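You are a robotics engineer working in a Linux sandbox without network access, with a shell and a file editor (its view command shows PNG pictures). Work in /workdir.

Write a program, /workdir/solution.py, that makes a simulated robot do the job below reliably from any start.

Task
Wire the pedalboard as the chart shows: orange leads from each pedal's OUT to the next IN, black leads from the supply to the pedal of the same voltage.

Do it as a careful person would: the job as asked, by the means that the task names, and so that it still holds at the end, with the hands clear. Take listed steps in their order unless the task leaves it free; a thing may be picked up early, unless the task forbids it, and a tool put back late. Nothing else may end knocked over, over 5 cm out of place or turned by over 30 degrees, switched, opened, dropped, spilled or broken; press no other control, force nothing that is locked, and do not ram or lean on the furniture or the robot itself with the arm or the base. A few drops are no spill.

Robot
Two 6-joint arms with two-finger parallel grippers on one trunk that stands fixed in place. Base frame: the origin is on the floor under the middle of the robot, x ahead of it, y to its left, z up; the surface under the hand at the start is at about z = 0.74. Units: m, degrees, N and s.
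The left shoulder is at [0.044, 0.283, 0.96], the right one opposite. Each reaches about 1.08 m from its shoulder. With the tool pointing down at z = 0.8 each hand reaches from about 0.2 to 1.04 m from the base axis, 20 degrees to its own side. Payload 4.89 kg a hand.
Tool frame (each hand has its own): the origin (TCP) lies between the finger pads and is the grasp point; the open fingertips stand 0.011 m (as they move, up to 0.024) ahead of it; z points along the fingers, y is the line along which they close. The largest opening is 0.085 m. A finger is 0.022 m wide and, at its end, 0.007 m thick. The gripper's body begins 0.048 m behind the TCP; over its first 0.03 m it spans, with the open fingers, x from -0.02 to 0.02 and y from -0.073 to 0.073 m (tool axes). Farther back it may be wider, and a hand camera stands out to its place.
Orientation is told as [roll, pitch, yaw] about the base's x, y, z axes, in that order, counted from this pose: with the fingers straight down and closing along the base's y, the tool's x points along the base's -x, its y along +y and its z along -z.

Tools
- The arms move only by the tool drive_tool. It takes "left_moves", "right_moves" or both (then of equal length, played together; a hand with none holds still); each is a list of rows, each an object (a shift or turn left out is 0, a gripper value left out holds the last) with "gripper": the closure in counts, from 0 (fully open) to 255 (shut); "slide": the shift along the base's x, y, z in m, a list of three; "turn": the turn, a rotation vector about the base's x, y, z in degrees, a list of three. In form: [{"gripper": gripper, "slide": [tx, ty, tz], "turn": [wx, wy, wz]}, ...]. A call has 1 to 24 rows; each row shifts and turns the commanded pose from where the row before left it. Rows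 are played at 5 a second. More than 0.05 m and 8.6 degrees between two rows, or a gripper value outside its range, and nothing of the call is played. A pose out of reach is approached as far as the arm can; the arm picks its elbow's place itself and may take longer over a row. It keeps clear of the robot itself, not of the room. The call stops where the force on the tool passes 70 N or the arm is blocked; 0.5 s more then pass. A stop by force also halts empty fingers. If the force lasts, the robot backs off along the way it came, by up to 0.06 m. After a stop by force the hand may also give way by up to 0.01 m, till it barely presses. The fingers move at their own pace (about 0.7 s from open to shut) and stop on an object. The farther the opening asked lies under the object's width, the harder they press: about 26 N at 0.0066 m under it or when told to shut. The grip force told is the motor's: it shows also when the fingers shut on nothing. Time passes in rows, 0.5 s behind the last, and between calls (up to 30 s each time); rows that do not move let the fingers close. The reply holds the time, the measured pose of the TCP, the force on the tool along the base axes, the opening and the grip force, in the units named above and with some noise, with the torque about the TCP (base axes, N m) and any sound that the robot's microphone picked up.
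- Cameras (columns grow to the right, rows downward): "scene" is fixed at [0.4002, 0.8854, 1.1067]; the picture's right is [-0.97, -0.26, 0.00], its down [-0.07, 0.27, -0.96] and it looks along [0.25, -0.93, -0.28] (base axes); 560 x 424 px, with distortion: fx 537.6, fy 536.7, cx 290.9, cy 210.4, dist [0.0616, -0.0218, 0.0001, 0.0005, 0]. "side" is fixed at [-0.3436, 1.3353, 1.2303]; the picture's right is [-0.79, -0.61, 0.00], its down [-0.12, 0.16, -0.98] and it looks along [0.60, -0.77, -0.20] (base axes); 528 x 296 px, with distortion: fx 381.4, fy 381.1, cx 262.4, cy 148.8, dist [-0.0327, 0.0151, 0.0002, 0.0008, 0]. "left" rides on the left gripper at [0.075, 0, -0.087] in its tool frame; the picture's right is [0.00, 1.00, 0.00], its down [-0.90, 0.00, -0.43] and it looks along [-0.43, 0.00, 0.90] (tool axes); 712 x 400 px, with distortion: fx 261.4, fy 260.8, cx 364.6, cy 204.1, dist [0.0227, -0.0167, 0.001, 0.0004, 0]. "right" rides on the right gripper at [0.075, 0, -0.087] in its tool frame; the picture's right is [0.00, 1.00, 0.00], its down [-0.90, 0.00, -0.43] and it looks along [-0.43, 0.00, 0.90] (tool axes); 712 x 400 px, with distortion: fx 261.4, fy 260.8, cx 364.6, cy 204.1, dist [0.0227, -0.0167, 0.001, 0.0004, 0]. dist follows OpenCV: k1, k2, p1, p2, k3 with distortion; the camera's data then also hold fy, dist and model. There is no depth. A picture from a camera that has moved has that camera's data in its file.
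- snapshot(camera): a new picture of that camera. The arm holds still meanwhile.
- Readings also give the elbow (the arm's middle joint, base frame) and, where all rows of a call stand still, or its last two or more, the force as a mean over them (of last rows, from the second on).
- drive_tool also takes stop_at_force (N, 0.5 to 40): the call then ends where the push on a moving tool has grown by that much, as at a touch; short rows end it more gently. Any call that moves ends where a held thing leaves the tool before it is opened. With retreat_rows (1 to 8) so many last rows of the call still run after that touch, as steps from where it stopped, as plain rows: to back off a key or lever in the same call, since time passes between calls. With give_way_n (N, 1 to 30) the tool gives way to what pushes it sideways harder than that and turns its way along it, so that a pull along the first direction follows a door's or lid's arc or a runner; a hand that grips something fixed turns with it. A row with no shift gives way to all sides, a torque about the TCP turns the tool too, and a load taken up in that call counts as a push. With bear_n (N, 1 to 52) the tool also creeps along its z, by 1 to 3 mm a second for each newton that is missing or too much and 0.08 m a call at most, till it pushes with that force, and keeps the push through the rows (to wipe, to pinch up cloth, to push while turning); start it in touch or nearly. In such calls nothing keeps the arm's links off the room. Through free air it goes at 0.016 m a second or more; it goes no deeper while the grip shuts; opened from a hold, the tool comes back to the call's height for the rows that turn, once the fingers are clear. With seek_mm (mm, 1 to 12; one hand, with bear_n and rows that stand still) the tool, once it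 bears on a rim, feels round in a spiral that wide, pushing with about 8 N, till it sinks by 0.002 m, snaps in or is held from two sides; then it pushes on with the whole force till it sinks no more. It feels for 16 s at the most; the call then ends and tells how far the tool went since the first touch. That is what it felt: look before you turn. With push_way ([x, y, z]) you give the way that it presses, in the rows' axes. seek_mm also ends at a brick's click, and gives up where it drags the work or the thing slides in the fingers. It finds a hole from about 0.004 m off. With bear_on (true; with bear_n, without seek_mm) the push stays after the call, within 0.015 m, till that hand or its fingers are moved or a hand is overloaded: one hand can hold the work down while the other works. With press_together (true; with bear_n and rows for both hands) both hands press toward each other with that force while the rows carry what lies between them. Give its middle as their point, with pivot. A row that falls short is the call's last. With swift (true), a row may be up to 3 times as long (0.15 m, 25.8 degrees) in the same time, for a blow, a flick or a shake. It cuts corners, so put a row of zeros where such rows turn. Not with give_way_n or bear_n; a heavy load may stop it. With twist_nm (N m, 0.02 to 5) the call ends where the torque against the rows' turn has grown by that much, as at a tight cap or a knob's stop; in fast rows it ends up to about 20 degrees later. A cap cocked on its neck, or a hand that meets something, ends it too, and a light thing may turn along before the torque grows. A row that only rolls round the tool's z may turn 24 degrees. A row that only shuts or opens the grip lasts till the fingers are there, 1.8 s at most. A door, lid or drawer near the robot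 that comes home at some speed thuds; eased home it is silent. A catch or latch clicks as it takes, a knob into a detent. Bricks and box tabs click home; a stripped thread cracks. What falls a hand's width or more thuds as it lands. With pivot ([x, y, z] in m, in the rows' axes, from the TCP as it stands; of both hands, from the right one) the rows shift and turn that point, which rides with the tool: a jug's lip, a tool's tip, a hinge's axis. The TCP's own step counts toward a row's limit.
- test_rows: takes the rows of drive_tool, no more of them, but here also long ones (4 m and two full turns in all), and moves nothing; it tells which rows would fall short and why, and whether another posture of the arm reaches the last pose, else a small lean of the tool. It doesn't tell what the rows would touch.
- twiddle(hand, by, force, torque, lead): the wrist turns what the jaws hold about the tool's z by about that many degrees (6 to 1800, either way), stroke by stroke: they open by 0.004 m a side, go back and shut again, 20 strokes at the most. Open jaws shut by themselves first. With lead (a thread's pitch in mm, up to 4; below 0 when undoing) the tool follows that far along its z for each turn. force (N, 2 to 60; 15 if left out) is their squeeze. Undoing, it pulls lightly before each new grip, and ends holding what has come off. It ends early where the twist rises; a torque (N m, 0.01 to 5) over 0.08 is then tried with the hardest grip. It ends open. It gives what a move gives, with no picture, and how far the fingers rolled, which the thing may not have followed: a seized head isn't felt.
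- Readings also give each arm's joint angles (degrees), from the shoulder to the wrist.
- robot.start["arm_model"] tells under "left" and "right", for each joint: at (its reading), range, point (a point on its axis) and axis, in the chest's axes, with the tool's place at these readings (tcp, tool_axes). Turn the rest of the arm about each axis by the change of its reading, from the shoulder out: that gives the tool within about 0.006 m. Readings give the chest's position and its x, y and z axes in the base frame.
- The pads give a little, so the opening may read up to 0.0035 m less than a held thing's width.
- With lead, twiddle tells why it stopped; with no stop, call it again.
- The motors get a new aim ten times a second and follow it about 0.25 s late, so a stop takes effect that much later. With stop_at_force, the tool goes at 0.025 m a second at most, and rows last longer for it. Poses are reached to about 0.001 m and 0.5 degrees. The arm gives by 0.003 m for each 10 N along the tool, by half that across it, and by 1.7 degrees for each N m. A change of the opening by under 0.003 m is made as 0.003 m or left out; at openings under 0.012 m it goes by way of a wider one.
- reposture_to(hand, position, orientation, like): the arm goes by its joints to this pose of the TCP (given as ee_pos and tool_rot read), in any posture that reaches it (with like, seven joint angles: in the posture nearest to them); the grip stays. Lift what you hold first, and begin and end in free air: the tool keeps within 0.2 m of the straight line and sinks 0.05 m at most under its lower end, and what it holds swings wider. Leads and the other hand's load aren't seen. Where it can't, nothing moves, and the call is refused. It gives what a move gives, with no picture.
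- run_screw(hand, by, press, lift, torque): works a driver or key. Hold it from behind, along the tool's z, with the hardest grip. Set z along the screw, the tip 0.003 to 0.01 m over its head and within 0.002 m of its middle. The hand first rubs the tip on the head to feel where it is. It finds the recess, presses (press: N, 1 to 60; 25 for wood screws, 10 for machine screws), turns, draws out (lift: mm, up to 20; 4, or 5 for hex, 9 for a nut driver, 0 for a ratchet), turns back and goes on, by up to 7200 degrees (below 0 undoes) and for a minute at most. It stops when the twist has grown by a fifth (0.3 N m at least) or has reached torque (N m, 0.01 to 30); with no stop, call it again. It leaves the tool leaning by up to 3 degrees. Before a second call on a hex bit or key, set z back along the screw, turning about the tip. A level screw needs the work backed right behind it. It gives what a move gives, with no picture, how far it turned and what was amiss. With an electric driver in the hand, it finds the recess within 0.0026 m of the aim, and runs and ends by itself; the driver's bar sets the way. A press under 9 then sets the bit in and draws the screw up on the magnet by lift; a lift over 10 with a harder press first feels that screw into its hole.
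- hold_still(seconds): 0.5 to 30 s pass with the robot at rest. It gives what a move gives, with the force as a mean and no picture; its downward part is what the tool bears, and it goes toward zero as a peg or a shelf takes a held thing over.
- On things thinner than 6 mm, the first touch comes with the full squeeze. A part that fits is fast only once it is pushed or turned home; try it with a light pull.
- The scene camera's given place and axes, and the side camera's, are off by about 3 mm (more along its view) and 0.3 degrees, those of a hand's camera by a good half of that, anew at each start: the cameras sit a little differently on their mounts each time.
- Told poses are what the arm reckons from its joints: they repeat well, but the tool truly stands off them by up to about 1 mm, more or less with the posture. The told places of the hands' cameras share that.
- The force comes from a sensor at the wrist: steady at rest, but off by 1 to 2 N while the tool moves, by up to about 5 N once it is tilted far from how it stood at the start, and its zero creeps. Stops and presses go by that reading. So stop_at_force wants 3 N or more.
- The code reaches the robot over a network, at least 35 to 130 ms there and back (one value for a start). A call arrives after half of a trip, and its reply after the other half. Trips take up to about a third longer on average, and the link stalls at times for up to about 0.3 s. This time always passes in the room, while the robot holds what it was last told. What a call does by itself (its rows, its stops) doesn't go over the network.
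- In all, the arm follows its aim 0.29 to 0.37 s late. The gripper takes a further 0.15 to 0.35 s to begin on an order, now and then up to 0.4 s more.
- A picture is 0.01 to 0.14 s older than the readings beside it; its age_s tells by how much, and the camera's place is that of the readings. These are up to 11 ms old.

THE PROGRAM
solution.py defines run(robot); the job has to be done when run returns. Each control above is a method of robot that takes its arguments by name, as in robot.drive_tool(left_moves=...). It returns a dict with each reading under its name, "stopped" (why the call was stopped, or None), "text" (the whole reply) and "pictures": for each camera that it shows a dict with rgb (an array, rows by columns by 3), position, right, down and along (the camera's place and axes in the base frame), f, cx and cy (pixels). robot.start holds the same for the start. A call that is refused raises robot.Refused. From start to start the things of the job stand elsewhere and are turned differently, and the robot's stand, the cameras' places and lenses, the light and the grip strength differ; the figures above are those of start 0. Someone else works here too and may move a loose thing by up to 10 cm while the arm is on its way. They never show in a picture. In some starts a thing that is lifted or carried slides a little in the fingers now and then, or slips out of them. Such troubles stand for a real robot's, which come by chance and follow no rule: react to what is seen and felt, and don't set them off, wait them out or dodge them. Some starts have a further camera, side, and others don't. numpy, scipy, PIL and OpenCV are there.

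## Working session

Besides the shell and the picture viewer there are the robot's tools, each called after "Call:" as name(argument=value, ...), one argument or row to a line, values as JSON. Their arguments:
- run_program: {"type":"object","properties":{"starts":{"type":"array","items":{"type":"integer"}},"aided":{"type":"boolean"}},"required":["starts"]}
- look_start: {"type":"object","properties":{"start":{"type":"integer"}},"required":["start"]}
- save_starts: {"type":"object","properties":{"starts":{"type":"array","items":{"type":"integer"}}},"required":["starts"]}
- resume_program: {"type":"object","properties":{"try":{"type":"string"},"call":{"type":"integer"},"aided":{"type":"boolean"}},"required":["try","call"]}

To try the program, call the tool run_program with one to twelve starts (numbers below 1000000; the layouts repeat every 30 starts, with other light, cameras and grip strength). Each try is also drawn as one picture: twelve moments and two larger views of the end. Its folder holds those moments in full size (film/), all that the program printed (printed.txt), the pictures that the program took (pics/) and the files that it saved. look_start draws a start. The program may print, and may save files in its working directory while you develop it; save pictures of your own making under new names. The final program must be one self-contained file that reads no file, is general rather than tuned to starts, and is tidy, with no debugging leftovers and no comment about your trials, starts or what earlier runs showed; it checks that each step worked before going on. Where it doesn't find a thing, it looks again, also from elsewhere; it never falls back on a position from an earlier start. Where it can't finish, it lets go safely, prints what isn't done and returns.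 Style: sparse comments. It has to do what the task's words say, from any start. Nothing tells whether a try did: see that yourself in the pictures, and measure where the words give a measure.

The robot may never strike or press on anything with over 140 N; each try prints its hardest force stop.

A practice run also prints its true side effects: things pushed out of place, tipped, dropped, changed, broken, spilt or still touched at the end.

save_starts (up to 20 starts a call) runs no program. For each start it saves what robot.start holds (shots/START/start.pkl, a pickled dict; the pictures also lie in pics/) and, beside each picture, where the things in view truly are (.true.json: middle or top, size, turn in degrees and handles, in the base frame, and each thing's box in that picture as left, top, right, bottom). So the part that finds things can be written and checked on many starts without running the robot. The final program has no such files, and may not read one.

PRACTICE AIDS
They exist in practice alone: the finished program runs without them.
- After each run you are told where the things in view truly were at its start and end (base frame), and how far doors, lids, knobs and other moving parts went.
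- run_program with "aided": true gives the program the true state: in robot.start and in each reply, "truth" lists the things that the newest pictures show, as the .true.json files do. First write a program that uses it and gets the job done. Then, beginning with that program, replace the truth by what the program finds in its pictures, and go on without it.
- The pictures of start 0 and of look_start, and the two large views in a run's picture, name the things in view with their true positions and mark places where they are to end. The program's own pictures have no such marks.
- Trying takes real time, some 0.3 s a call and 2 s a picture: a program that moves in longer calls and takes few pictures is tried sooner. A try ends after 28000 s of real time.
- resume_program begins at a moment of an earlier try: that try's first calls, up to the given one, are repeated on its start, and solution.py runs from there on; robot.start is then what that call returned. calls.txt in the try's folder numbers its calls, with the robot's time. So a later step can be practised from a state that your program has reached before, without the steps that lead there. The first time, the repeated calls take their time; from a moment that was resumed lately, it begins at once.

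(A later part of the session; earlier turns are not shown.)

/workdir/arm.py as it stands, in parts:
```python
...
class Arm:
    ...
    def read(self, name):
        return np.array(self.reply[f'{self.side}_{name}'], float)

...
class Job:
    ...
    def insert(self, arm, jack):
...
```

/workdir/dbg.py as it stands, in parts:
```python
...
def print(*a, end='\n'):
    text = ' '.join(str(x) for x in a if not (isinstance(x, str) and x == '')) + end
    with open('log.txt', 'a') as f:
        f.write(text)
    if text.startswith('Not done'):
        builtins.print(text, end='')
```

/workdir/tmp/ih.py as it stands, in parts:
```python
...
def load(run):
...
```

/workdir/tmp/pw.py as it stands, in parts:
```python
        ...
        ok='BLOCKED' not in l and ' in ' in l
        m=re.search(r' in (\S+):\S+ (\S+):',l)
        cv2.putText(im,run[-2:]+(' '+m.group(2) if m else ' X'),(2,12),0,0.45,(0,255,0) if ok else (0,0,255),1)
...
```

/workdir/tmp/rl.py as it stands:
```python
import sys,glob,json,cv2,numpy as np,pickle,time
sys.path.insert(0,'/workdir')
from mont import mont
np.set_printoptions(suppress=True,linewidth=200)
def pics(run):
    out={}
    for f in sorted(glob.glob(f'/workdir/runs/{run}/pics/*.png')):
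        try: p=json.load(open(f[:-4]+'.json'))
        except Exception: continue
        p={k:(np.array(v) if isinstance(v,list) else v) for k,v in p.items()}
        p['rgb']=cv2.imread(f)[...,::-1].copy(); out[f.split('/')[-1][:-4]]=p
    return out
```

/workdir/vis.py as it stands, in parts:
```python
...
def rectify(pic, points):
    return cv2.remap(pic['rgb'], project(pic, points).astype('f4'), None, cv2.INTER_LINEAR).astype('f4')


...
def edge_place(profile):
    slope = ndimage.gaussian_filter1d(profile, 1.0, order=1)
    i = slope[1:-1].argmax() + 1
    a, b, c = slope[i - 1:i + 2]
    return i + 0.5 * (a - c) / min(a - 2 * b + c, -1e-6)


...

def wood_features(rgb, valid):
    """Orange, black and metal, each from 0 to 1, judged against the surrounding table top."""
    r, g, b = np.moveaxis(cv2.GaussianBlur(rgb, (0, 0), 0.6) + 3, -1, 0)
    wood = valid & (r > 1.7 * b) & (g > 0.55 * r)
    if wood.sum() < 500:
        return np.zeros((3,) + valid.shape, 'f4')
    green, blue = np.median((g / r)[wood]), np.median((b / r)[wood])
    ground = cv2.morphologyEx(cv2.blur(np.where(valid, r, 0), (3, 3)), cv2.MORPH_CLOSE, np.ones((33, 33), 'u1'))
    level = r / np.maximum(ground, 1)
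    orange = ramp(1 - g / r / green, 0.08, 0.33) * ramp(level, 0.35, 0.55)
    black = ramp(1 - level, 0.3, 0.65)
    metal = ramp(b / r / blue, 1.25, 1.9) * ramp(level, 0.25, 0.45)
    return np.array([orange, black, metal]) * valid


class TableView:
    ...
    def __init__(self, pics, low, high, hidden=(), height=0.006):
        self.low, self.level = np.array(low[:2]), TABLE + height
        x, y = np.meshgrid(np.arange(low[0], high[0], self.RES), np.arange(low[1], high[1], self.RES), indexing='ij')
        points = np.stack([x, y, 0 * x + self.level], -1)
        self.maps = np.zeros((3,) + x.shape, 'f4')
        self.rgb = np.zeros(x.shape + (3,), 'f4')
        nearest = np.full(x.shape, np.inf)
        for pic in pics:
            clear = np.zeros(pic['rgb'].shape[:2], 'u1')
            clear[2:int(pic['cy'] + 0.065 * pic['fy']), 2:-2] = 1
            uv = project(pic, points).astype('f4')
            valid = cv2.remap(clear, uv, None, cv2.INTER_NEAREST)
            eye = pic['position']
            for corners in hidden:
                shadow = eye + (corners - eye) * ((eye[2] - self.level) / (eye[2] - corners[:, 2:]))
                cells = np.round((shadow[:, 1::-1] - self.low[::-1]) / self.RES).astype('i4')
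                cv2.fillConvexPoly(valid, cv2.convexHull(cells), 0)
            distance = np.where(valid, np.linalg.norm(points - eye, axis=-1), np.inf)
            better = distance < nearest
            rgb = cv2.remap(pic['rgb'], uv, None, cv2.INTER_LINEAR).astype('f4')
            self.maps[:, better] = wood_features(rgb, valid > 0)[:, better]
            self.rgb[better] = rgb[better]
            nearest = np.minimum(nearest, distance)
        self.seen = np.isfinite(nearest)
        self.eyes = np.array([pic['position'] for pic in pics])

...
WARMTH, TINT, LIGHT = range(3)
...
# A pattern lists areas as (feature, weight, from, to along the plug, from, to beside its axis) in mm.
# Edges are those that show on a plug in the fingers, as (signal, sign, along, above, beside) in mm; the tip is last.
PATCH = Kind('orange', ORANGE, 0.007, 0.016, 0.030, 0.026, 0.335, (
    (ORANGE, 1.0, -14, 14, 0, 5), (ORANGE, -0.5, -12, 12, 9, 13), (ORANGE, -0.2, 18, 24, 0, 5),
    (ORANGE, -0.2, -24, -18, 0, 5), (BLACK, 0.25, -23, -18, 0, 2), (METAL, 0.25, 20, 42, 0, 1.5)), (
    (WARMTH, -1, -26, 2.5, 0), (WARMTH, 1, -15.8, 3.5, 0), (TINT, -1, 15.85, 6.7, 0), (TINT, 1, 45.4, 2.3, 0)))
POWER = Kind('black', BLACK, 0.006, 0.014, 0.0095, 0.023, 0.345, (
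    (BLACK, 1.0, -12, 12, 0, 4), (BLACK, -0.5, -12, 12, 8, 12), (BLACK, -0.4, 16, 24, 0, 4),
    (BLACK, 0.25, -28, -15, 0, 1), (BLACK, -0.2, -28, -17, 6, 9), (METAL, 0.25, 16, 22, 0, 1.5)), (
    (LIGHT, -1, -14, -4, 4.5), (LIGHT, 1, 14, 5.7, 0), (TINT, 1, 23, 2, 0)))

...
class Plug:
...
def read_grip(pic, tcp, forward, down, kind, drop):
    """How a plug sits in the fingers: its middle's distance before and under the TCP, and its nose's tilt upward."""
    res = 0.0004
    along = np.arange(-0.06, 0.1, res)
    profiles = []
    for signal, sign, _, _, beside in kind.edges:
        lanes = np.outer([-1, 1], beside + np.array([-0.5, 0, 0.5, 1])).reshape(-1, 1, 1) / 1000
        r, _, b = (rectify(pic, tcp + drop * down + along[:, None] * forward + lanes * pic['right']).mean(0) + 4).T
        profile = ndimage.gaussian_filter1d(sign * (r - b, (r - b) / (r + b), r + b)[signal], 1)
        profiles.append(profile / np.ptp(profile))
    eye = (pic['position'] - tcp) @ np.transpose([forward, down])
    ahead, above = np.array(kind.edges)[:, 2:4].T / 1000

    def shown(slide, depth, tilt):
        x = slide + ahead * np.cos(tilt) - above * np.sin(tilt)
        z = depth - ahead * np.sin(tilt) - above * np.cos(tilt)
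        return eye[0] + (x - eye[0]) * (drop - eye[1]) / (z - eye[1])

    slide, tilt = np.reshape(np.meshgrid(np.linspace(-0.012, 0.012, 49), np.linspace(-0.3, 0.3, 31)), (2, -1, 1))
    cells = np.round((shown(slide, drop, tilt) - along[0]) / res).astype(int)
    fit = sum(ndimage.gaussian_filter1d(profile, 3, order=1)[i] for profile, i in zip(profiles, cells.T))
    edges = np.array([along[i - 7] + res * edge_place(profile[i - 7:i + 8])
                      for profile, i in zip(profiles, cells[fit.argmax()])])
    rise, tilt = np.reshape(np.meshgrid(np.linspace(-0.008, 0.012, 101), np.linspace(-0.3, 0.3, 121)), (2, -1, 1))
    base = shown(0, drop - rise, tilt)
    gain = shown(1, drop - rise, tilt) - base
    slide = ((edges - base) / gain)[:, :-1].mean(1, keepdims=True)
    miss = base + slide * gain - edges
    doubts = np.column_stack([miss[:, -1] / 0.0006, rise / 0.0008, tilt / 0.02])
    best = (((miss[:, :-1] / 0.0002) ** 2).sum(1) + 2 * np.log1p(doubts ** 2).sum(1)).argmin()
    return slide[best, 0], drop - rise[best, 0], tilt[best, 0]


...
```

View /workdir/tmp/a.png

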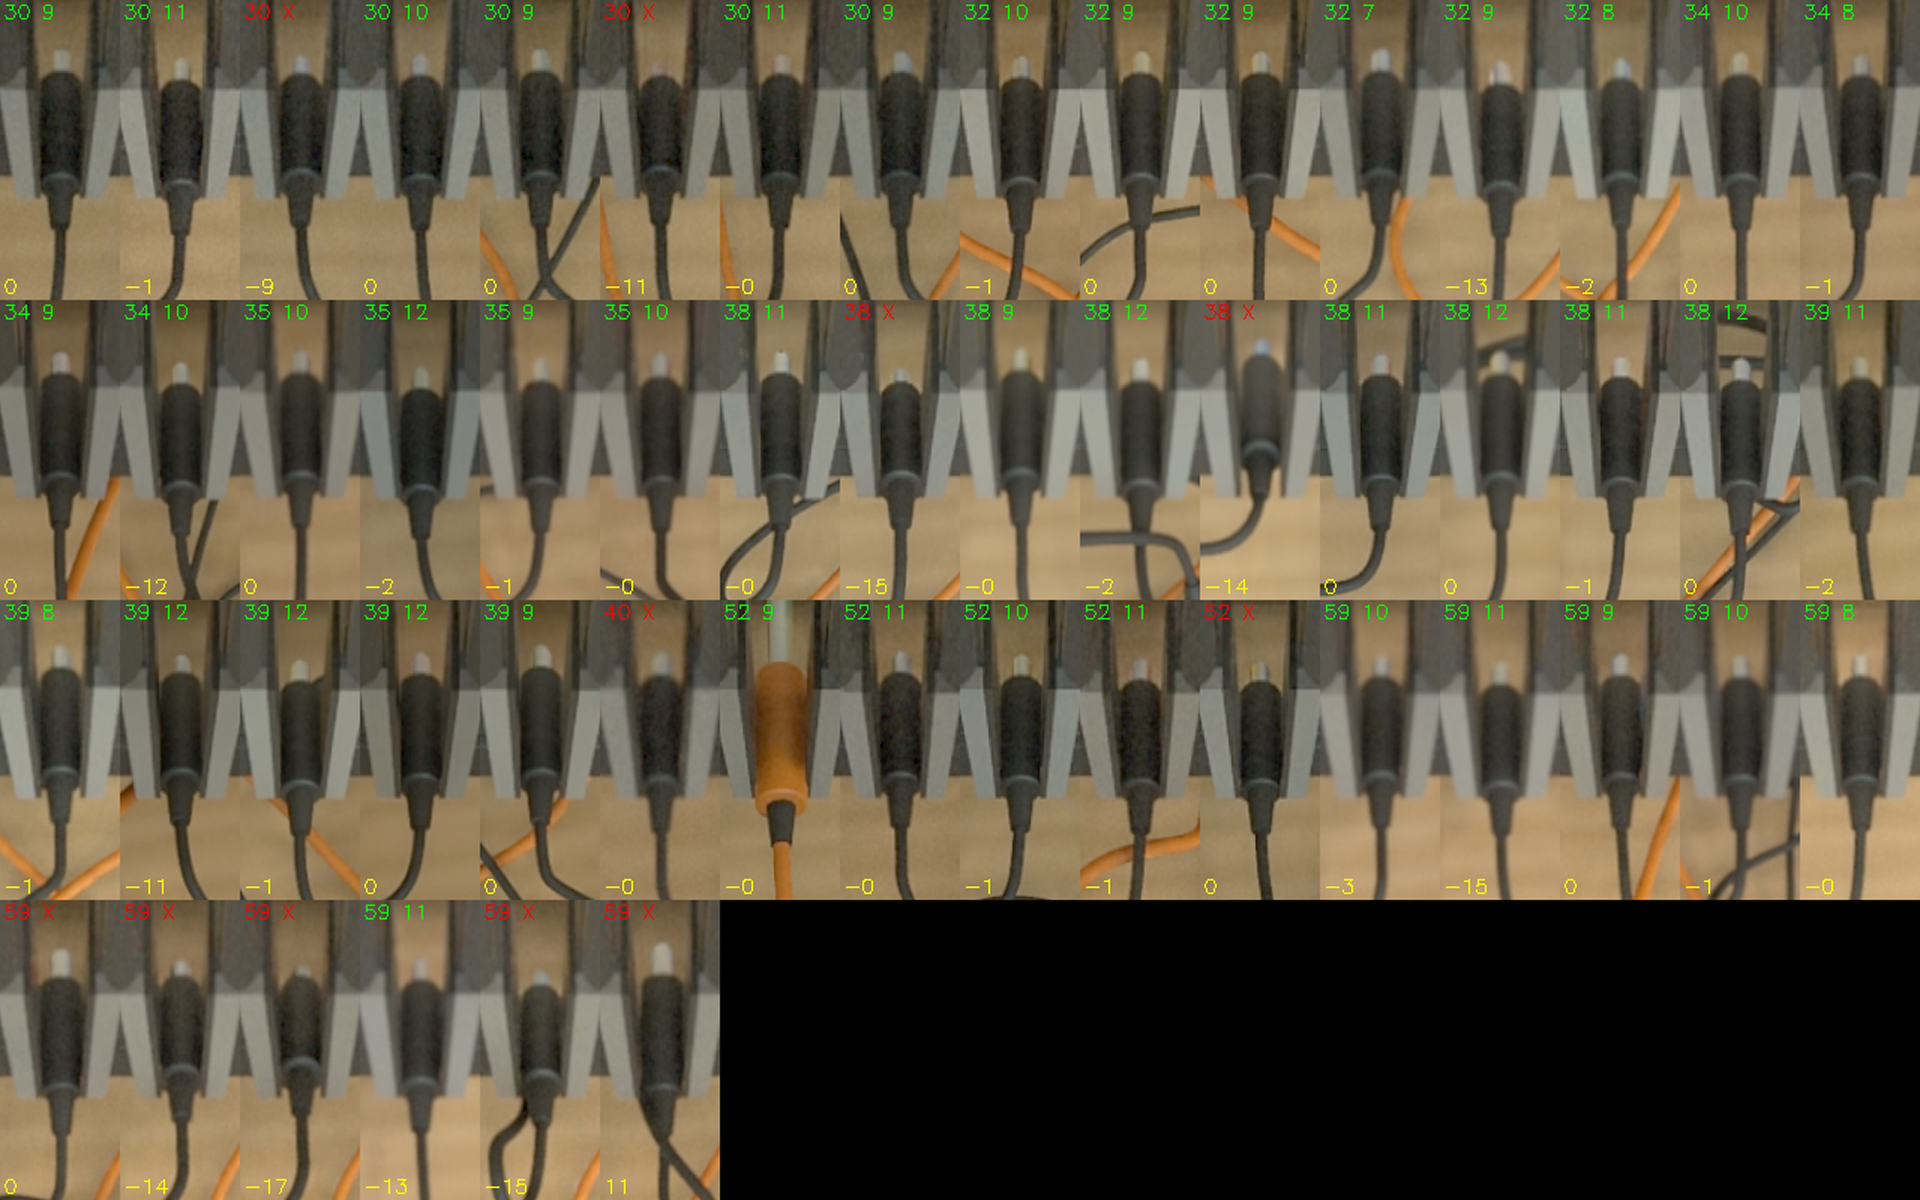

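```bash
cd /workdir && sed -n 40,48p runs/015_start30/calls.txt | cut -c1-300; cat > tmp/pw2.py <<'E'
import sys,re
sys.path.insert(0,'/workdir/tmp')
from ih import *
data=[]
for d in sorted(glob.glob('/workdir/runs/015*')):
    run=d.split('/')[-1]
    P=load(run)
    ks=[k for k,p in P.items() if 'tcp' in p and abs(p['tcp'][2]-0.816)<0.004 and not k.startswith('000')]
    L=[l for l in open(d+'/log.txt') if ' grip ' in l]
    for k,l in zip(ks,L):
        jack=float(l.split()[1])
        kind='P' if min(abs(jack-j) for j in (-0.106,0,0.106,-0.031,0.031,0.212))<0.002 else 'O'
        data.append((run,k,kind,l.strip(),P[k]))
pickle.dump(data,open('/workdir/tmp/inhand.pkl','wb'))
E
python3 tmp/pw2.py; cat > tmp/pw3.py <<'E'
import sys,re
sys.path.insert(0,'/workdir/tmp')
from ih import *
data=pickle.load(open('/workdir/tmp/inhand.pkl','rb'))
res=0.0004; A=np.arange(-0.04,0.05,res)
for run,k,kind,l,p in data:
    if kind!='P': continue
    drop=0.0195+0.0023*bool(re.search(r' c(0\.3|1\.0)',l))
    def prof(beside):
        lanes=np.outer([-1,1],beside+np.array([-0.5,0,0.5,1])).reshape(-1,1,1)/1000
        return (rectify(p,p['tcp']+drop*p['dn']+A[:,None]*p['fwd']+lanes*p['right']).mean(0)+4).T
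    def edge(sig,lo,hi):
        m=(A>lo)&(A<hi); return (A[m][0]+res*edge_place(ndimage.gaussian_filter1d(sig,1)[m]))*1e3
    r,g,b=prof(0); r2,g2,b2=prof(2.3)
    e=np.array([edge(-(r2+b2),-0.028,-0.012),edge(-np.log(r+b),-0.012,0.004),edge(r+b,0.014,0.030),edge((r-b)/(r+b),0.023,0.036),edge(-b,0.023,0.036)])
    m=re.search(r' in (\S+):\S+ (\S+):',l)
    print(run[-2:],'%.1f'%(drop*1e3),e.round(1),'boot %.1f body %.1f pin %.1f %.1f'%(e[1]-e[0],e[2]-e[1],e[3]-e[2],e[4]-e[2]),'in '+m.group(1)+' '+m.group(2) if m and 'BLOCKED' not in l else l[l.find('BLOCKED'):][:70])
E
python3 tmp/pw3.py
```

```text
40 73.4 s snapshot
41 73.5 s snapshot
42 75.7 s drive_tool
43 75.8 s snapshot
44 75.9 s snapshot
45 80.7 s drive_tool
46 84.7 s drive_tool
47 84.8 s snapshot
48 86.2 s drive_tool
30 19.5 [-20.9  -5.6  21.4  27.   26.8] boot 15.3 body 27.1 pin 5.6 5.4 in 4 9
30 19.5 [-22.6  -7.4  19.1  24.6  24.5] boot 15.2 body 26.5 pin 5.5 5.4 in 6 11
30 19.5 [-20.2  -4.5  20.8  25.4  25.1] boot 15.7 body 25.3 pin 4.5 4.3 BLOCKED 2:1 5:6 6:12 7:19 BLOCKED 2:2 2:17 2:25 BLOCKED 2:0 2:16 2:25 
30 19.5 [-21.2  -5.9  20.4  25.9  25.7] boot 15.2 body 26.3 pin 5.6 5.3 in 0 10
30 19.5 [-20.4  -5.1  21.6  27.2  26.9] boot 15.3 body 26.6 pin 5.7 5.3 in 4 9
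30 19.5 [-19.6  -3.8  20.3  23.9  24. ] boot 15.9 body 24.0 pin 3.6 3.7 BLOCKED 3:1 6:10 6:16 7:22 BLOCKED 2:1 5:8 6:15 7:21 BLOCKED 3:2 3:15 
30 19.5 [-20.7  -5.5  20.8  25.7  25.5] boot 15.2 body 26.2 pin 4.9 4.8 in 5 11
30 19.5 [-20.5  -5.2  21.2  26.7  26.3] boot 15.3 body 26.4 pin 5.5 5.1 in 4 9
32 19.5 [-21.9  -6.7  19.8  25.2  25. ] boot 15.1 body 26.5 pin 5.4 5.3 in 1 10
32 19.5 [-21.1  -5.7  21.   26.4  26.3] boot 15.5 body 26.6 pin 5.4 5.4 in 4 9
32 19.5 [-21.   -5.9  21.   26.4  26.3] boot 15.1 body 26.9 pin 5.4 5.3 in 4 9
32 19.5 [-19.8  -4.5  21.6  27.5  27. ] boot 15.3 body 26.1 pin 6.0 5.5 in -3 7
32 19.5 [-22.9  -7.9  18.1  24.   23.9] boot 15.0 body 26.0 pin 5.9 5.8 in 2 9
32 21.8 [-19.3  -3.9  21.7  26.8  26.5] boot 15.4 body 25.6 pin 5.2 4.9 in -0 8
34 19.5 [-21.1  -5.8  20.6  26.2  26. ] boot 15.4 body 26.4 pin 5.6 5.4 in 5 10
34 19.5 [-20.9  -5.6  20.3  25.6  25.3] boot 15.3 body 25.9 pin 5.2 5.0 in 4 8
34 19.5 [-20.7  -5.4  21.   26.4  26.1] boot 15.3 body 26.4 pin 5.4 5.1 in 3 9
34 21.8 [-21.4  -6.3  20.2  25.7  25.6] boot 15.1 body 26.5 pin 5.5 5.3 in 1 10
35 19.5 [-20.5  -5.2  21.1  26.7  26.5] boot 15.3 body 26.2 pin 5.7 5.4 in 4 10
35 21.8 [-22.3  -7.3  18.8  24.4  24.2] boot 15.0 body 26.1 pin 5.6 5.4 in 6 12
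35 19.5 [-21.6  -6.8  18.9  24.7  24.6] boot 14.8 body 25.7 pin 5.7 5.7 in -0 9
35 19.5 [-21.6  -6.5  20.   26.   25.7] boot 15.1 body 26.5 pin 6.0 5.7 in 5 10
38 19.5 [-21.5  -5.9  21.   26.3  26.1] boot 15.5 body 26.9 pin 5.3 5.1 in 8 11
38 19.5 [-20.8  -5.2  18.6  23.6  35.2] boot 15.6 body 23.7 pin 5.0 16.6 BLOCKED 4:1 7:8 7:16 8:23 BLOCKED 6:1 7:13 8:21 BLOCKED 4:3 4:14 5:25 
38 19.5 [-19.9  -4.4  21.7  27.4  27.2] boot 15.5 body 26.1 pin 5.7 5.5 in 4 9
38 19.5 [-25.1  -7.3  19.   24.6  24.3] boot 17.9 body 26.2 pin 5.7 5.3 in 7 12
38 21.8 [-21.2  -8.1  28.1  32.   31.7] boot 13.1 body 36.2 pin 3.9 3.6 BLOCKED -2:-1 -2:12 -1:17 BLOCKED -2:3 -2:15 -1:23 BLOCKED -4:1 -4:15 
38 19.5 [-21.2  -6.1  20.5  26.   25.6] boot 15.1 body 26.5 pin 5.6 5.1 in 6 11
38 19.5 [-20.9  -5.4  20.8  28.1  26.2] boot 15.5 body 26.2 pin 7.4 5.4 in 2 12
38 19.5 [-21.9  -6.8  19.9  25.   24.8] boot 15.1 body 26.7 pin 5.1 5.0 in 6 11
38 19.5 [-22.4  -7.6  19.   24.6  24.3] boot 14.8 body 26.6 pin 5.6 5.2 in 2 12
39 19.5 [-21.9  -6.5  19.7  24.9  24.7] boot 15.5 body 26.1 pin 5.2 5.1 in 2 11
39 19.5 [-19.3  -4.   22.4  28.   27.9] boot 15.4 body 26.4 pin 5.6 5.5 in -1 8
39 19.5 [-19.9  -4.4  21.2  25.6  25.4] boot 15.5 body 25.6 pin 4.5 4.3 in 6 12
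39 19.5 [-22.5  -7.5  18.9  24.3  24.1] boot 15.0 body 26.4 pin 5.4 5.2 in 7 12
39 19.5 [-20.9  -5.8  20.8  26.1  26. ] boot 15.2 body 26.6 pin 5.4 5.2 in 7 12
39 19.5 [-19.8  -4.5  22.6  28.3  28. ] boot 15.4 body 27.1 pin 5.7 5.4 in 5 9
40 19.5 [-21.8  -6.1  20.4  26.3  26. ] boot 15.7 body 26.5 pin 5.9 5.6 t
52 19.5 [-25.1  -9.9  23.7  26.9  35.5] boot 15.2 body 33.6 pin 3.1 11.7 in 4 9
52 19.5 [-20.5  -5.4  21.1  26.4  26.3] boot 15.1 body 26.5 pin 5.3 5.1 in 6 11
52 19.5 [-21.6  -6.3  20.3  25.6  25.4] boot 15.2 body 26.6 pin 5.3 5.1 in 5 10
52 21.8 [-21.   -5.7  21.2  26.7  26.5] boot 15.2 body 27.0 pin 5.5 5.2 in 2 11
52 19.5 [-22.2  -7.2  18.8  24.   23.9] boot 15.0 body 26.0 pin 5.2 5.1 BLOCKED 14:4 15:13 15:23 BLOCKED 12:7 12:14 13:22 BLOCKED 12:4 13:20 S
59 19.5 [-20.4  -5.1  20.1  25.2  25.1] boot 15.3 body 25.3 pin 5.0 5.0 in 1 10
59 19.5 [-22.5  -7.7  17.9  23.9  23.8] boot 14.7 body 25.7 pin 6.0 5.9 in 6 11
59 19.5 [-20.6  -5.5  20.3  26.   25.5] boot 15.1 body 25.8 pin 5.7 5.2 in 4 9
59 19.5 [-21.1  -6.1  19.8  25.4  25.1] boot 15.0 body 25.9 pin 5.6 5.3 in 4 10
59 19.5 [-21.2  -6.2  20.2  25.6  25.5] boot 15.0 body 26.4 pin 5.5 5.3 in 3 8
59 21.8 [-21.3  -6.9  21.9  29.4  29.1] boot 14.4 body 28.8 pin 7.5 7.2 BLOCKED 1:2 1:16 1:23 BLOCKED 1:2 1:15 2:22 BLOCKED 1:2 4:8 5:15 6:20 
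59 19.5 [-19.1  -3.3  20.3  24.2  24. ] boot 15.8 body 23.6 pin 3.9 3.7 BLOCKED 5:-0 5:14 6:21 BLOCKED 2:1 5:8 5:15 6:22 BLOCKED 2:1 2:15 2:23
59 19.5 [-17.4  -1.5  20.1  23.7  23.6] boot 15.9 body 21.7 pin 3.5 3.5 BLOCKED 5:2 5:16 5:23 BLOCKED 4:2 5:13 5:23 BLOCKED 2:1 2:14 3:22 SETB
59 19.5 [-21.8  -6.7  19.1  24.4  24.3] boot 15.1 body 25.8 pin 5.3 5.2 in 6 11
59 21.8 [-18.8  -3.3  19.7  23.7  23.7] boot 15.5 body 22.9 pin 4.1 4.0 BLOCKED 2:1 5:7 5:15 6:22 BLOCKED 5:2 5:13 5:21 BLOCKED 2:1 3:15 3:23 
59 21.8 [-21.6  -7.2  22.6  31.2  30.8] boot 14.3 body 29.8 pin 8.6 8.2 BLOCKED 2:1 3:13 4:20 SETBACK something is in the way of the jack SETB
```

```bash
cd /workdir && cat runs/015_start59/printed.txt | head; grep -v 'drive_tool$\|snapshot$' runs/015_start59/calls.txt | head -20; tail -n +50 runs/015_start52/log.txt | cut -c1-200; ls runs/015_start59/film runs/015_start31/film
```

```text
Not done: SUPPLY to FUZZ
spread black crossed l@-1,13,-134 c1.0 w3.5 SETBACK the fingers missed the plug
spread black crossed SETBACK the lead is no longer there
spread black crossed l@1,8,-162 c1.2 cable0.04 w1.9 SETBACK the cable caughtUNSEATED 0.0

second 0.000 r@2,6,-40 c1.1 cable0.04 w1.6
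second 0.000 r@-7,24,-120 c0.3 z8 w2.9 SETBACK the fingers missed the plug
second 0.000 l@-7,23,-150 c0.7 grip -9.9,0.4,0.3 hole [] BLOCKED 14:4 15:13 15:23 BLOCKED 12:7 12:14 13:22 BLOCKED 12:4 13:20 SETBACK the plug would not go in
second 0.000 SETBACK the lead is no longer there
second 0.000 SETBACK the lead is no longer there
second 0.000 l@-5,24,-142 c1.2 cable0.07 w2.4
Not done: SUPPLY to ECHO
Not done: SUPPLY to FUZZ
runs/015_start31/film:
00_0s.png
01_48s.png
02_114s.png
03_172s.png
04_254s.png
05_360s.png
06_563s.png
07_785s.png
08_974s.png
09_1141s.png
10_1417s.png
11_1589s.png

runs/015_start59/film:
00_0s.png
01_49s.png
02_115s.png
03_181s.png
04_284s.png
05_390s.png
06_601s.png
07_833s.png
08_1035s.png
09_1210s.png
10_1496s.png
11_1734s.png
```

View /workdir/runs/015_start31/film.png

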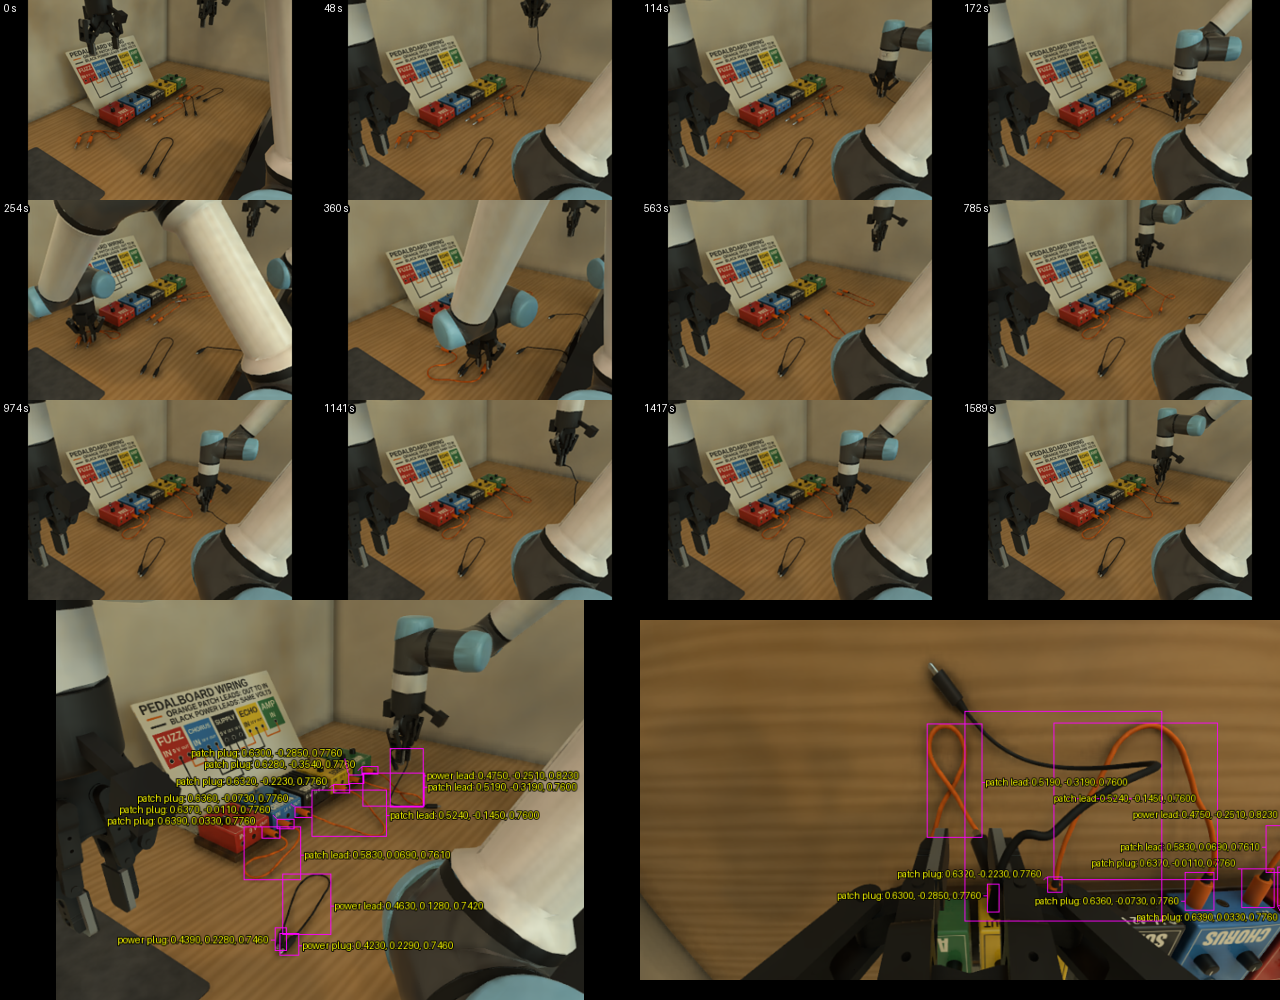

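```bash
cd /workdir && cp vis.py tmp/vis_v2.py && cp arm.py tmp/arm_v2.py && python3 - <<'E'
import re
v=open('vis.py').read()
def rep(s,a,b):
    assert s.count(a)==1,(s.count(a),a)
    return s.replace(a,b)
v=rep(v,"    (LIGHT, -1, -14, -4, 4.5), (LIGHT, 1, 14, 5.7, 0), (TINT, 1, 23, 2, 0)))",
"    (LIGHT, -1, -22.4, 0, 2.3), (LIGHT, -1, -11.1, 6, 0), (LIGHT, 1, 14, 5.7, 0), (TINT, 1, 22.8, 2, 0)))")
v=rep(v,"(r - b, (r - b) / (r + b), r + b)[signal]","(r - b, (r - b) / (r + b), np.log(r + b))[signal]")
v=rep(v,"""    cells = np.round((shown(slide, drop, tilt) - along[0]) / res).astype(int)""",
"""    cells = np.round((shown(slide, drop - kind.shoulder * abs(tilt), tilt) - along[0]) / res).astype(int)""")
v=rep(v,"""    doubts = np.column_stack([miss[:, -1] / 0.0006, rise / 0.0008, tilt / 0.02])""",
"""    doubts = np.column_stack([miss[:, -1] / 0.0006, (rise - kind.shoulder * abs(np.sin(tilt))) / 0.0008, tilt / 0.02])""")
v=rep(v,'''def wood_features(rgb, valid):
    """Orange, black and metal, each from 0 to 1, judged against the surrounding table top."""''','''def wood_features(rgb, valid):
    """Orange, black, metal and wood, each from 0 to 1, judged against the surrounding table top."""''')
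v=rep(v,"return np.zeros((3,) + valid.shape, 'f4')","return np.zeros((4,) + valid.shape, 'f4')")
v=rep(v,"return np.array([orange, black, metal]) * valid","return np.array([orange, black, metal, wood]) * valid")
v=rep(v,"self.maps = np.zeros((3,) + x.shape, 'f4')\n        self.rgb = np.zeros(x.shape + (3,), 'f4')\n","maps = np.zeros((4,) + x.shape, 'f4')\n        self.rgb = np.zeros(x.shape + (3,), 'f4')  #dbg\n")
v=rep(v,"self.maps[:, better] = wood_features(rgb, valid > 0)[:, better]\n            self.rgb[better] = rgb[better]\n","maps[:, better] = wood_features(rgb, valid > 0)[:, better]\n            self.rgb[better] = rgb[better]  #dbg\n")
v=rep(v,"        self.seen = np.isfinite(nearest)\n","        self.maps, self.wood = maps[:3], maps[3]\n        self.seen = np.isfinite(nearest)\n")
open('vis.py','w').write(v)
E
cat > tmp/pw4.py <<'E'
import sys,re
sys.path.insert(0,'/workdir/tmp')
from ih import *
data=pickle.load(open('/workdir/tmp/inhand.pkl','rb'))
out={'P':[],'O':[]}
for run,k,kind,l,p in data:
    K=POWER if kind=='P' else PATCH
    drop=0.0255-K.radius+0.0023*bool(re.search(r' c(0\.3|1\.0)',l))
    s,d,t=read_grip(p,p['tcp'],p['fwd'],p['dn'],K,drop)
    m=re.search(r' in (\S+):\S+ (\S+):',l)
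    ok=m and 'BLOCKED' not in l
    out[kind].append((s*1e3,(drop-d)*1e3,np.degrees(t),bool(ok)))
    if not ok or abs(t)>0.03: print(run[-2:],kind,'%.1f %.1f %.1f'%out[kind][-1][:3],'in '+m.group(1)+' '+m.group(2) if ok else l[l.find('BLOCKED'):][:50])
for k,a in out.items():
    a=np.array(a); g=a[(a[:,3]>0)]; print(k,len(g),np.median(g,0),g.std(0).round(2))
E
python3 tmp/pw4.py
```

```text
30 P 1.2 0.8 -3.4 BLOCKED 2:1 5:6 6:12 7:19 BLOCKED 2:2 2:17 2:25 BL
30 P 0.3 1.8 -7.2 BLOCKED 3:1 6:10 6:16 7:22 BLOCKED 2:1 5:8 6:15 7:
32 O -2.4 0.2 -0.9 BLOCKED 3:-0 BLOCKED 2:2 BLOCKED 1:0 SETBACK the p
32 P 2.5 0.2 -2.3 in -0 8
34 O -0.4 1.4 -4.6 BLOCKED 10:0 12:8 13:13 BLOCKED 3:1 BLOCKED 3:1 SE
34 O -2.7 2.2 -8.0 in 15 34
34 O -1.7 2.4 -8.9 BLOCKED 13:-1 14:13 BLOCKED 5:0 BLOCKED 2:0 SETBAC
34 O -3.1 2.4 -8.9 in 15 35
34 O -0.3 1.0 2.3 in 14 31
37 O -0.8 1.6 -7.2 BLOCKED 5:-0 BLOCKED 2:1 BLOCKED 4:0 SETBACK the p
37 O -2.6 2.0 -8.0 in 13 34
38 O -1.3 0.4 0.3 BLOCKED 1:0 BLOCKED 4:-3 BLOCKED -1:1 SETBACK the 
38 O -1.0 -0.2 -0.6 BLOCKED 5:-1 in 19:-1 31:13 max 18
38 P -1.2 2.0 -8.3 BLOCKED 4:1 7:8 7:16 8:23 BLOCKED 6:1 7:13 8:21 BL
38 P -9.9 12.0 -8.0 in 7 12
38 P 8.3 1.4 -7.2 BLOCKED -2:-1 -2:12 -1:17 BLOCKED -2:3 -2:15 -1:23
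39 P 1.8 0.4 -2.9 in 6 12
40 O -6.6 0.6 2.3 s
40 O -0.7 1.4 -6.6 BLOCKED 14:-3 14:9 16:14 BLOCKED 3:2 BLOCKED 2:0 S
40 P 0.7 0.2 0.0 t
52 O -2.1 -0.2 -0.6 BLOCKED 13:-2 14:11 15:16 BLOCKED 4:1 BLOCKED 3:1 
52 O -4.5 2.6 -10.3 in 15 34
52 O -3.5 1.4 -4.9 BLOCKED 8:0 BLOCKED 2:2 BLOCKED 1:1 SETBACK the pl
52 O -2.5 0.0 -0.6 BLOCKED 6:-0 BLOCKED 3:-0 BLOCKED 1:2 SETBACK the 
52 O 0.1 0.8 2.0 BLOCKED 9:-0 BLOCKED 5:-0 BLOCKED 1:2 SETBACK the 
52 P -3.9 7.4 16.3 in 4 9
52 P 0.4 -0.8 -0.9 BLOCKED 14:4 15:13 15:23 BLOCKED 12:7 12:14 13:22 
59 O -0.1 1.4 -4.6 in 14 36
59 O -3.1 2.2 -8.0 in 18 30
59 P 1.2 0.2 -3.4 in 1 10
59 P 1.4 0.8 5.2 BLOCKED 1:2 1:16 1:23 BLOCKED 1:2 1:15 2:22 BLOCKE
59 P 0.4 2.0 -8.3 BLOCKED 5:-0 5:14 6:21 BLOCKED 2:1 5:8 5:15 6:22 B
59 P 0.1 3.2 -13.2 BLOCKED 5:2 5:16 5:23 BLOCKED 4:2 5:13 5:23 BLOCKE
59 P 0.7 1.6 -10.0 BLOCKED 2:1 5:7 5:15 6:22 BLOCKED 5:2 5:13 5:21 BL
59 P 3.0 -0.8 10.9 BLOCKED 2:1 3:13 4:20 SETBACK something is in the 
P 43 [ 1.44256334 -0.2        -0.2864789   1.        ] [2.03 2.27 2.91 0.  ]
O 65 [-1.34966916  0.          0.          1.        ] [1.21 0.83 2.47 0.  ]
```

```bash
cd /workdir && python3 - <<'E'
v=open('vis.py').read()
def rep(s,a,b):
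    assert s.count(a)==1,(s.count(a),a)
    return s.replace(a,b)
v=rep(v,"slide = ((edges - base) / gain)[:, :-1].mean(1, keepdims=True)","slide = ((edges - base) / gain)[:, 1:3].mean(1, keepdims=True)")
v=rep(v,"""    doubts = np.column_stack([miss[:, -1] / 0.0006, (rise - kind.shoulder * abs(np.sin(tilt))) / 0.0008, tilt / 0.02])
    best = (((miss[:, :-1] / 0.0002) ** 2).sum(1) + 2 * np.log1p(doubts ** 2).sum(1)).argmin()""",
"""    resting = kind.shoulder * abs(np.sin(tilt))
    doubts = np.column_stack([miss[:, ::3] / 0.0005, (rise - resting) / 0.0008, tilt / 0.04])
    best = (((miss[:, 1:3] / 0.0002) ** 2).sum(1) + 2 * np.log1p(doubts ** 2).sum(1)).argmin()""")
v=rep(v,"# Edges are those that show on a plug in the fingers, as (signal, sign, along, above, beside) in mm; the tip is last.",
"# Edges are those of a held plug's tail, body and tip, as (signal, sign, along, above, beside) in mm.")
open('vis.py','w').write(v)
E
python3 tmp/pw4.py | cut -c1-50 | paste - - ; python3 - <<'E'
import sys,pickle
sys.path.insert(0,'/workdir/tmp')
from ih import *
P=load('015_start52')
print(len(P),[ (k,p['tcp'].round(3).tolist()) for k,p in P.items() if 'tcp' in p and abs(p['tcp'][2]-0.816)<0.004][:3])
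E
grep -c snapshot runs/015_start52/calls.txt
```

```text
30 P 1.2 0.8 -3.4 BLOCKED 2:1 5:6 6:12 7:19 BLOCKE	30 P 0.3 1.8 -7.4 BLOCKED 3:1 6:10 6:16 7:22 BLOCK
32 O -0.4 0.2 1.7 in 10 31	32 O -2.6 0.4 -1.1 BLOCKED 3:-0 BLOCKED 2:2 BLOCKE
32 P 2.5 0.2 -2.3 in -0 8	34 O -0.5 1.6 -4.9 BLOCKED 10:0 12:8 13:13 BLOCKED
34 O -2.8 2.2 -8.0 in 15 34	34 O -1.8 2.6 -9.2 BLOCKED 13:-1 14:13 BLOCKED 5:0
34 O -3.1 2.4 -8.9 in 15 35	34 O -0.3 1.0 2.3 in 14 31
37 O -1.1 1.8 -7.2 BLOCKED 5:-0 BLOCKED 2:1 BLOCKE	37 O -2.4 1.8 -7.7 in 13 34
38 O -1.1 0.2 0.3 BLOCKED 1:0 BLOCKED 4:-3 BLOCKED	38 O -1.3 0.2 -0.9 BLOCKED 5:-1 in 19:-1 31:13 max
38 P -1.2 2.0 -8.3 BLOCKED 4:1 7:8 7:16 8:23 BLOCK	38 P 8.1 1.6 -7.2 BLOCKED -2:-1 -2:12 -1:17 BLOCKE
39 P 1.6 0.6 -2.9 in 6 12	40 O -6.7 0.6 2.9 s
40 O -0.9 1.6 -6.6 BLOCKED 14:-3 14:9 16:14 BLOCKE	40 P 0.9 0.0 0.0 t
52 O 3.0 0.6 -2.9 in 20 30	52 O -2.3 0.0 -0.6 BLOCKED 13:-2 14:11 15:16 BLOCK
52 O -4.6 2.6 -10.3 in 15 34	52 O -3.5 1.4 -4.9 BLOCKED 8:0 BLOCKED 2:2 BLOCKED
52 O -2.7 0.2 -0.9 BLOCKED 6:-0 BLOCKED 3:-0 BLOCK	52 O 0.3 0.6 2.0 BLOCKED 9:-0 BLOCKED 5:-0 BLOCKED
52 P -3.1 6.6 17.2 in 4 9	52 P -0.4 0.2 -1.4 BLOCKED 14:4 15:13 15:23 BLOCKE
59 O -0.1 1.4 -4.6 in 14 36	59 O -3.1 2.2 -8.0 in 18 30
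59 P 0.8 0.6 -3.4 in 1 10	59 P -1.1 0.2 -2.3 in 6 11
59 P 1.0 1.2 5.4 BLOCKED 1:2 1:16 1:23 BLOCKED 1:2	59 P 0.4 2.0 -8.3 BLOCKED 5:-0 5:14 6:21 BLOCKED 2
59 P 0.1 3.2 -13.2 BLOCKED 5:2 5:16 5:23 BLOCKED 4	59 P 0.1 2.2 -10.0 BLOCKED 2:1 5:7 5:15 6:22 BLOCK
59 P 0.8 1.8 8.0 BLOCKED 2:1 3:13 4:20 SETBACK som	P 43 [ 1.19350285  0.         -0.2864789   1.     
O 65 [-1.5286498  0.         0.         1.       ]	
304 [('1194_left', [0.598, -0.08, 0.816]), ('194_left', [0.594, 0.056, 0.817]), ('224_left', [0.593, 0.101, 0.816])]
300
```

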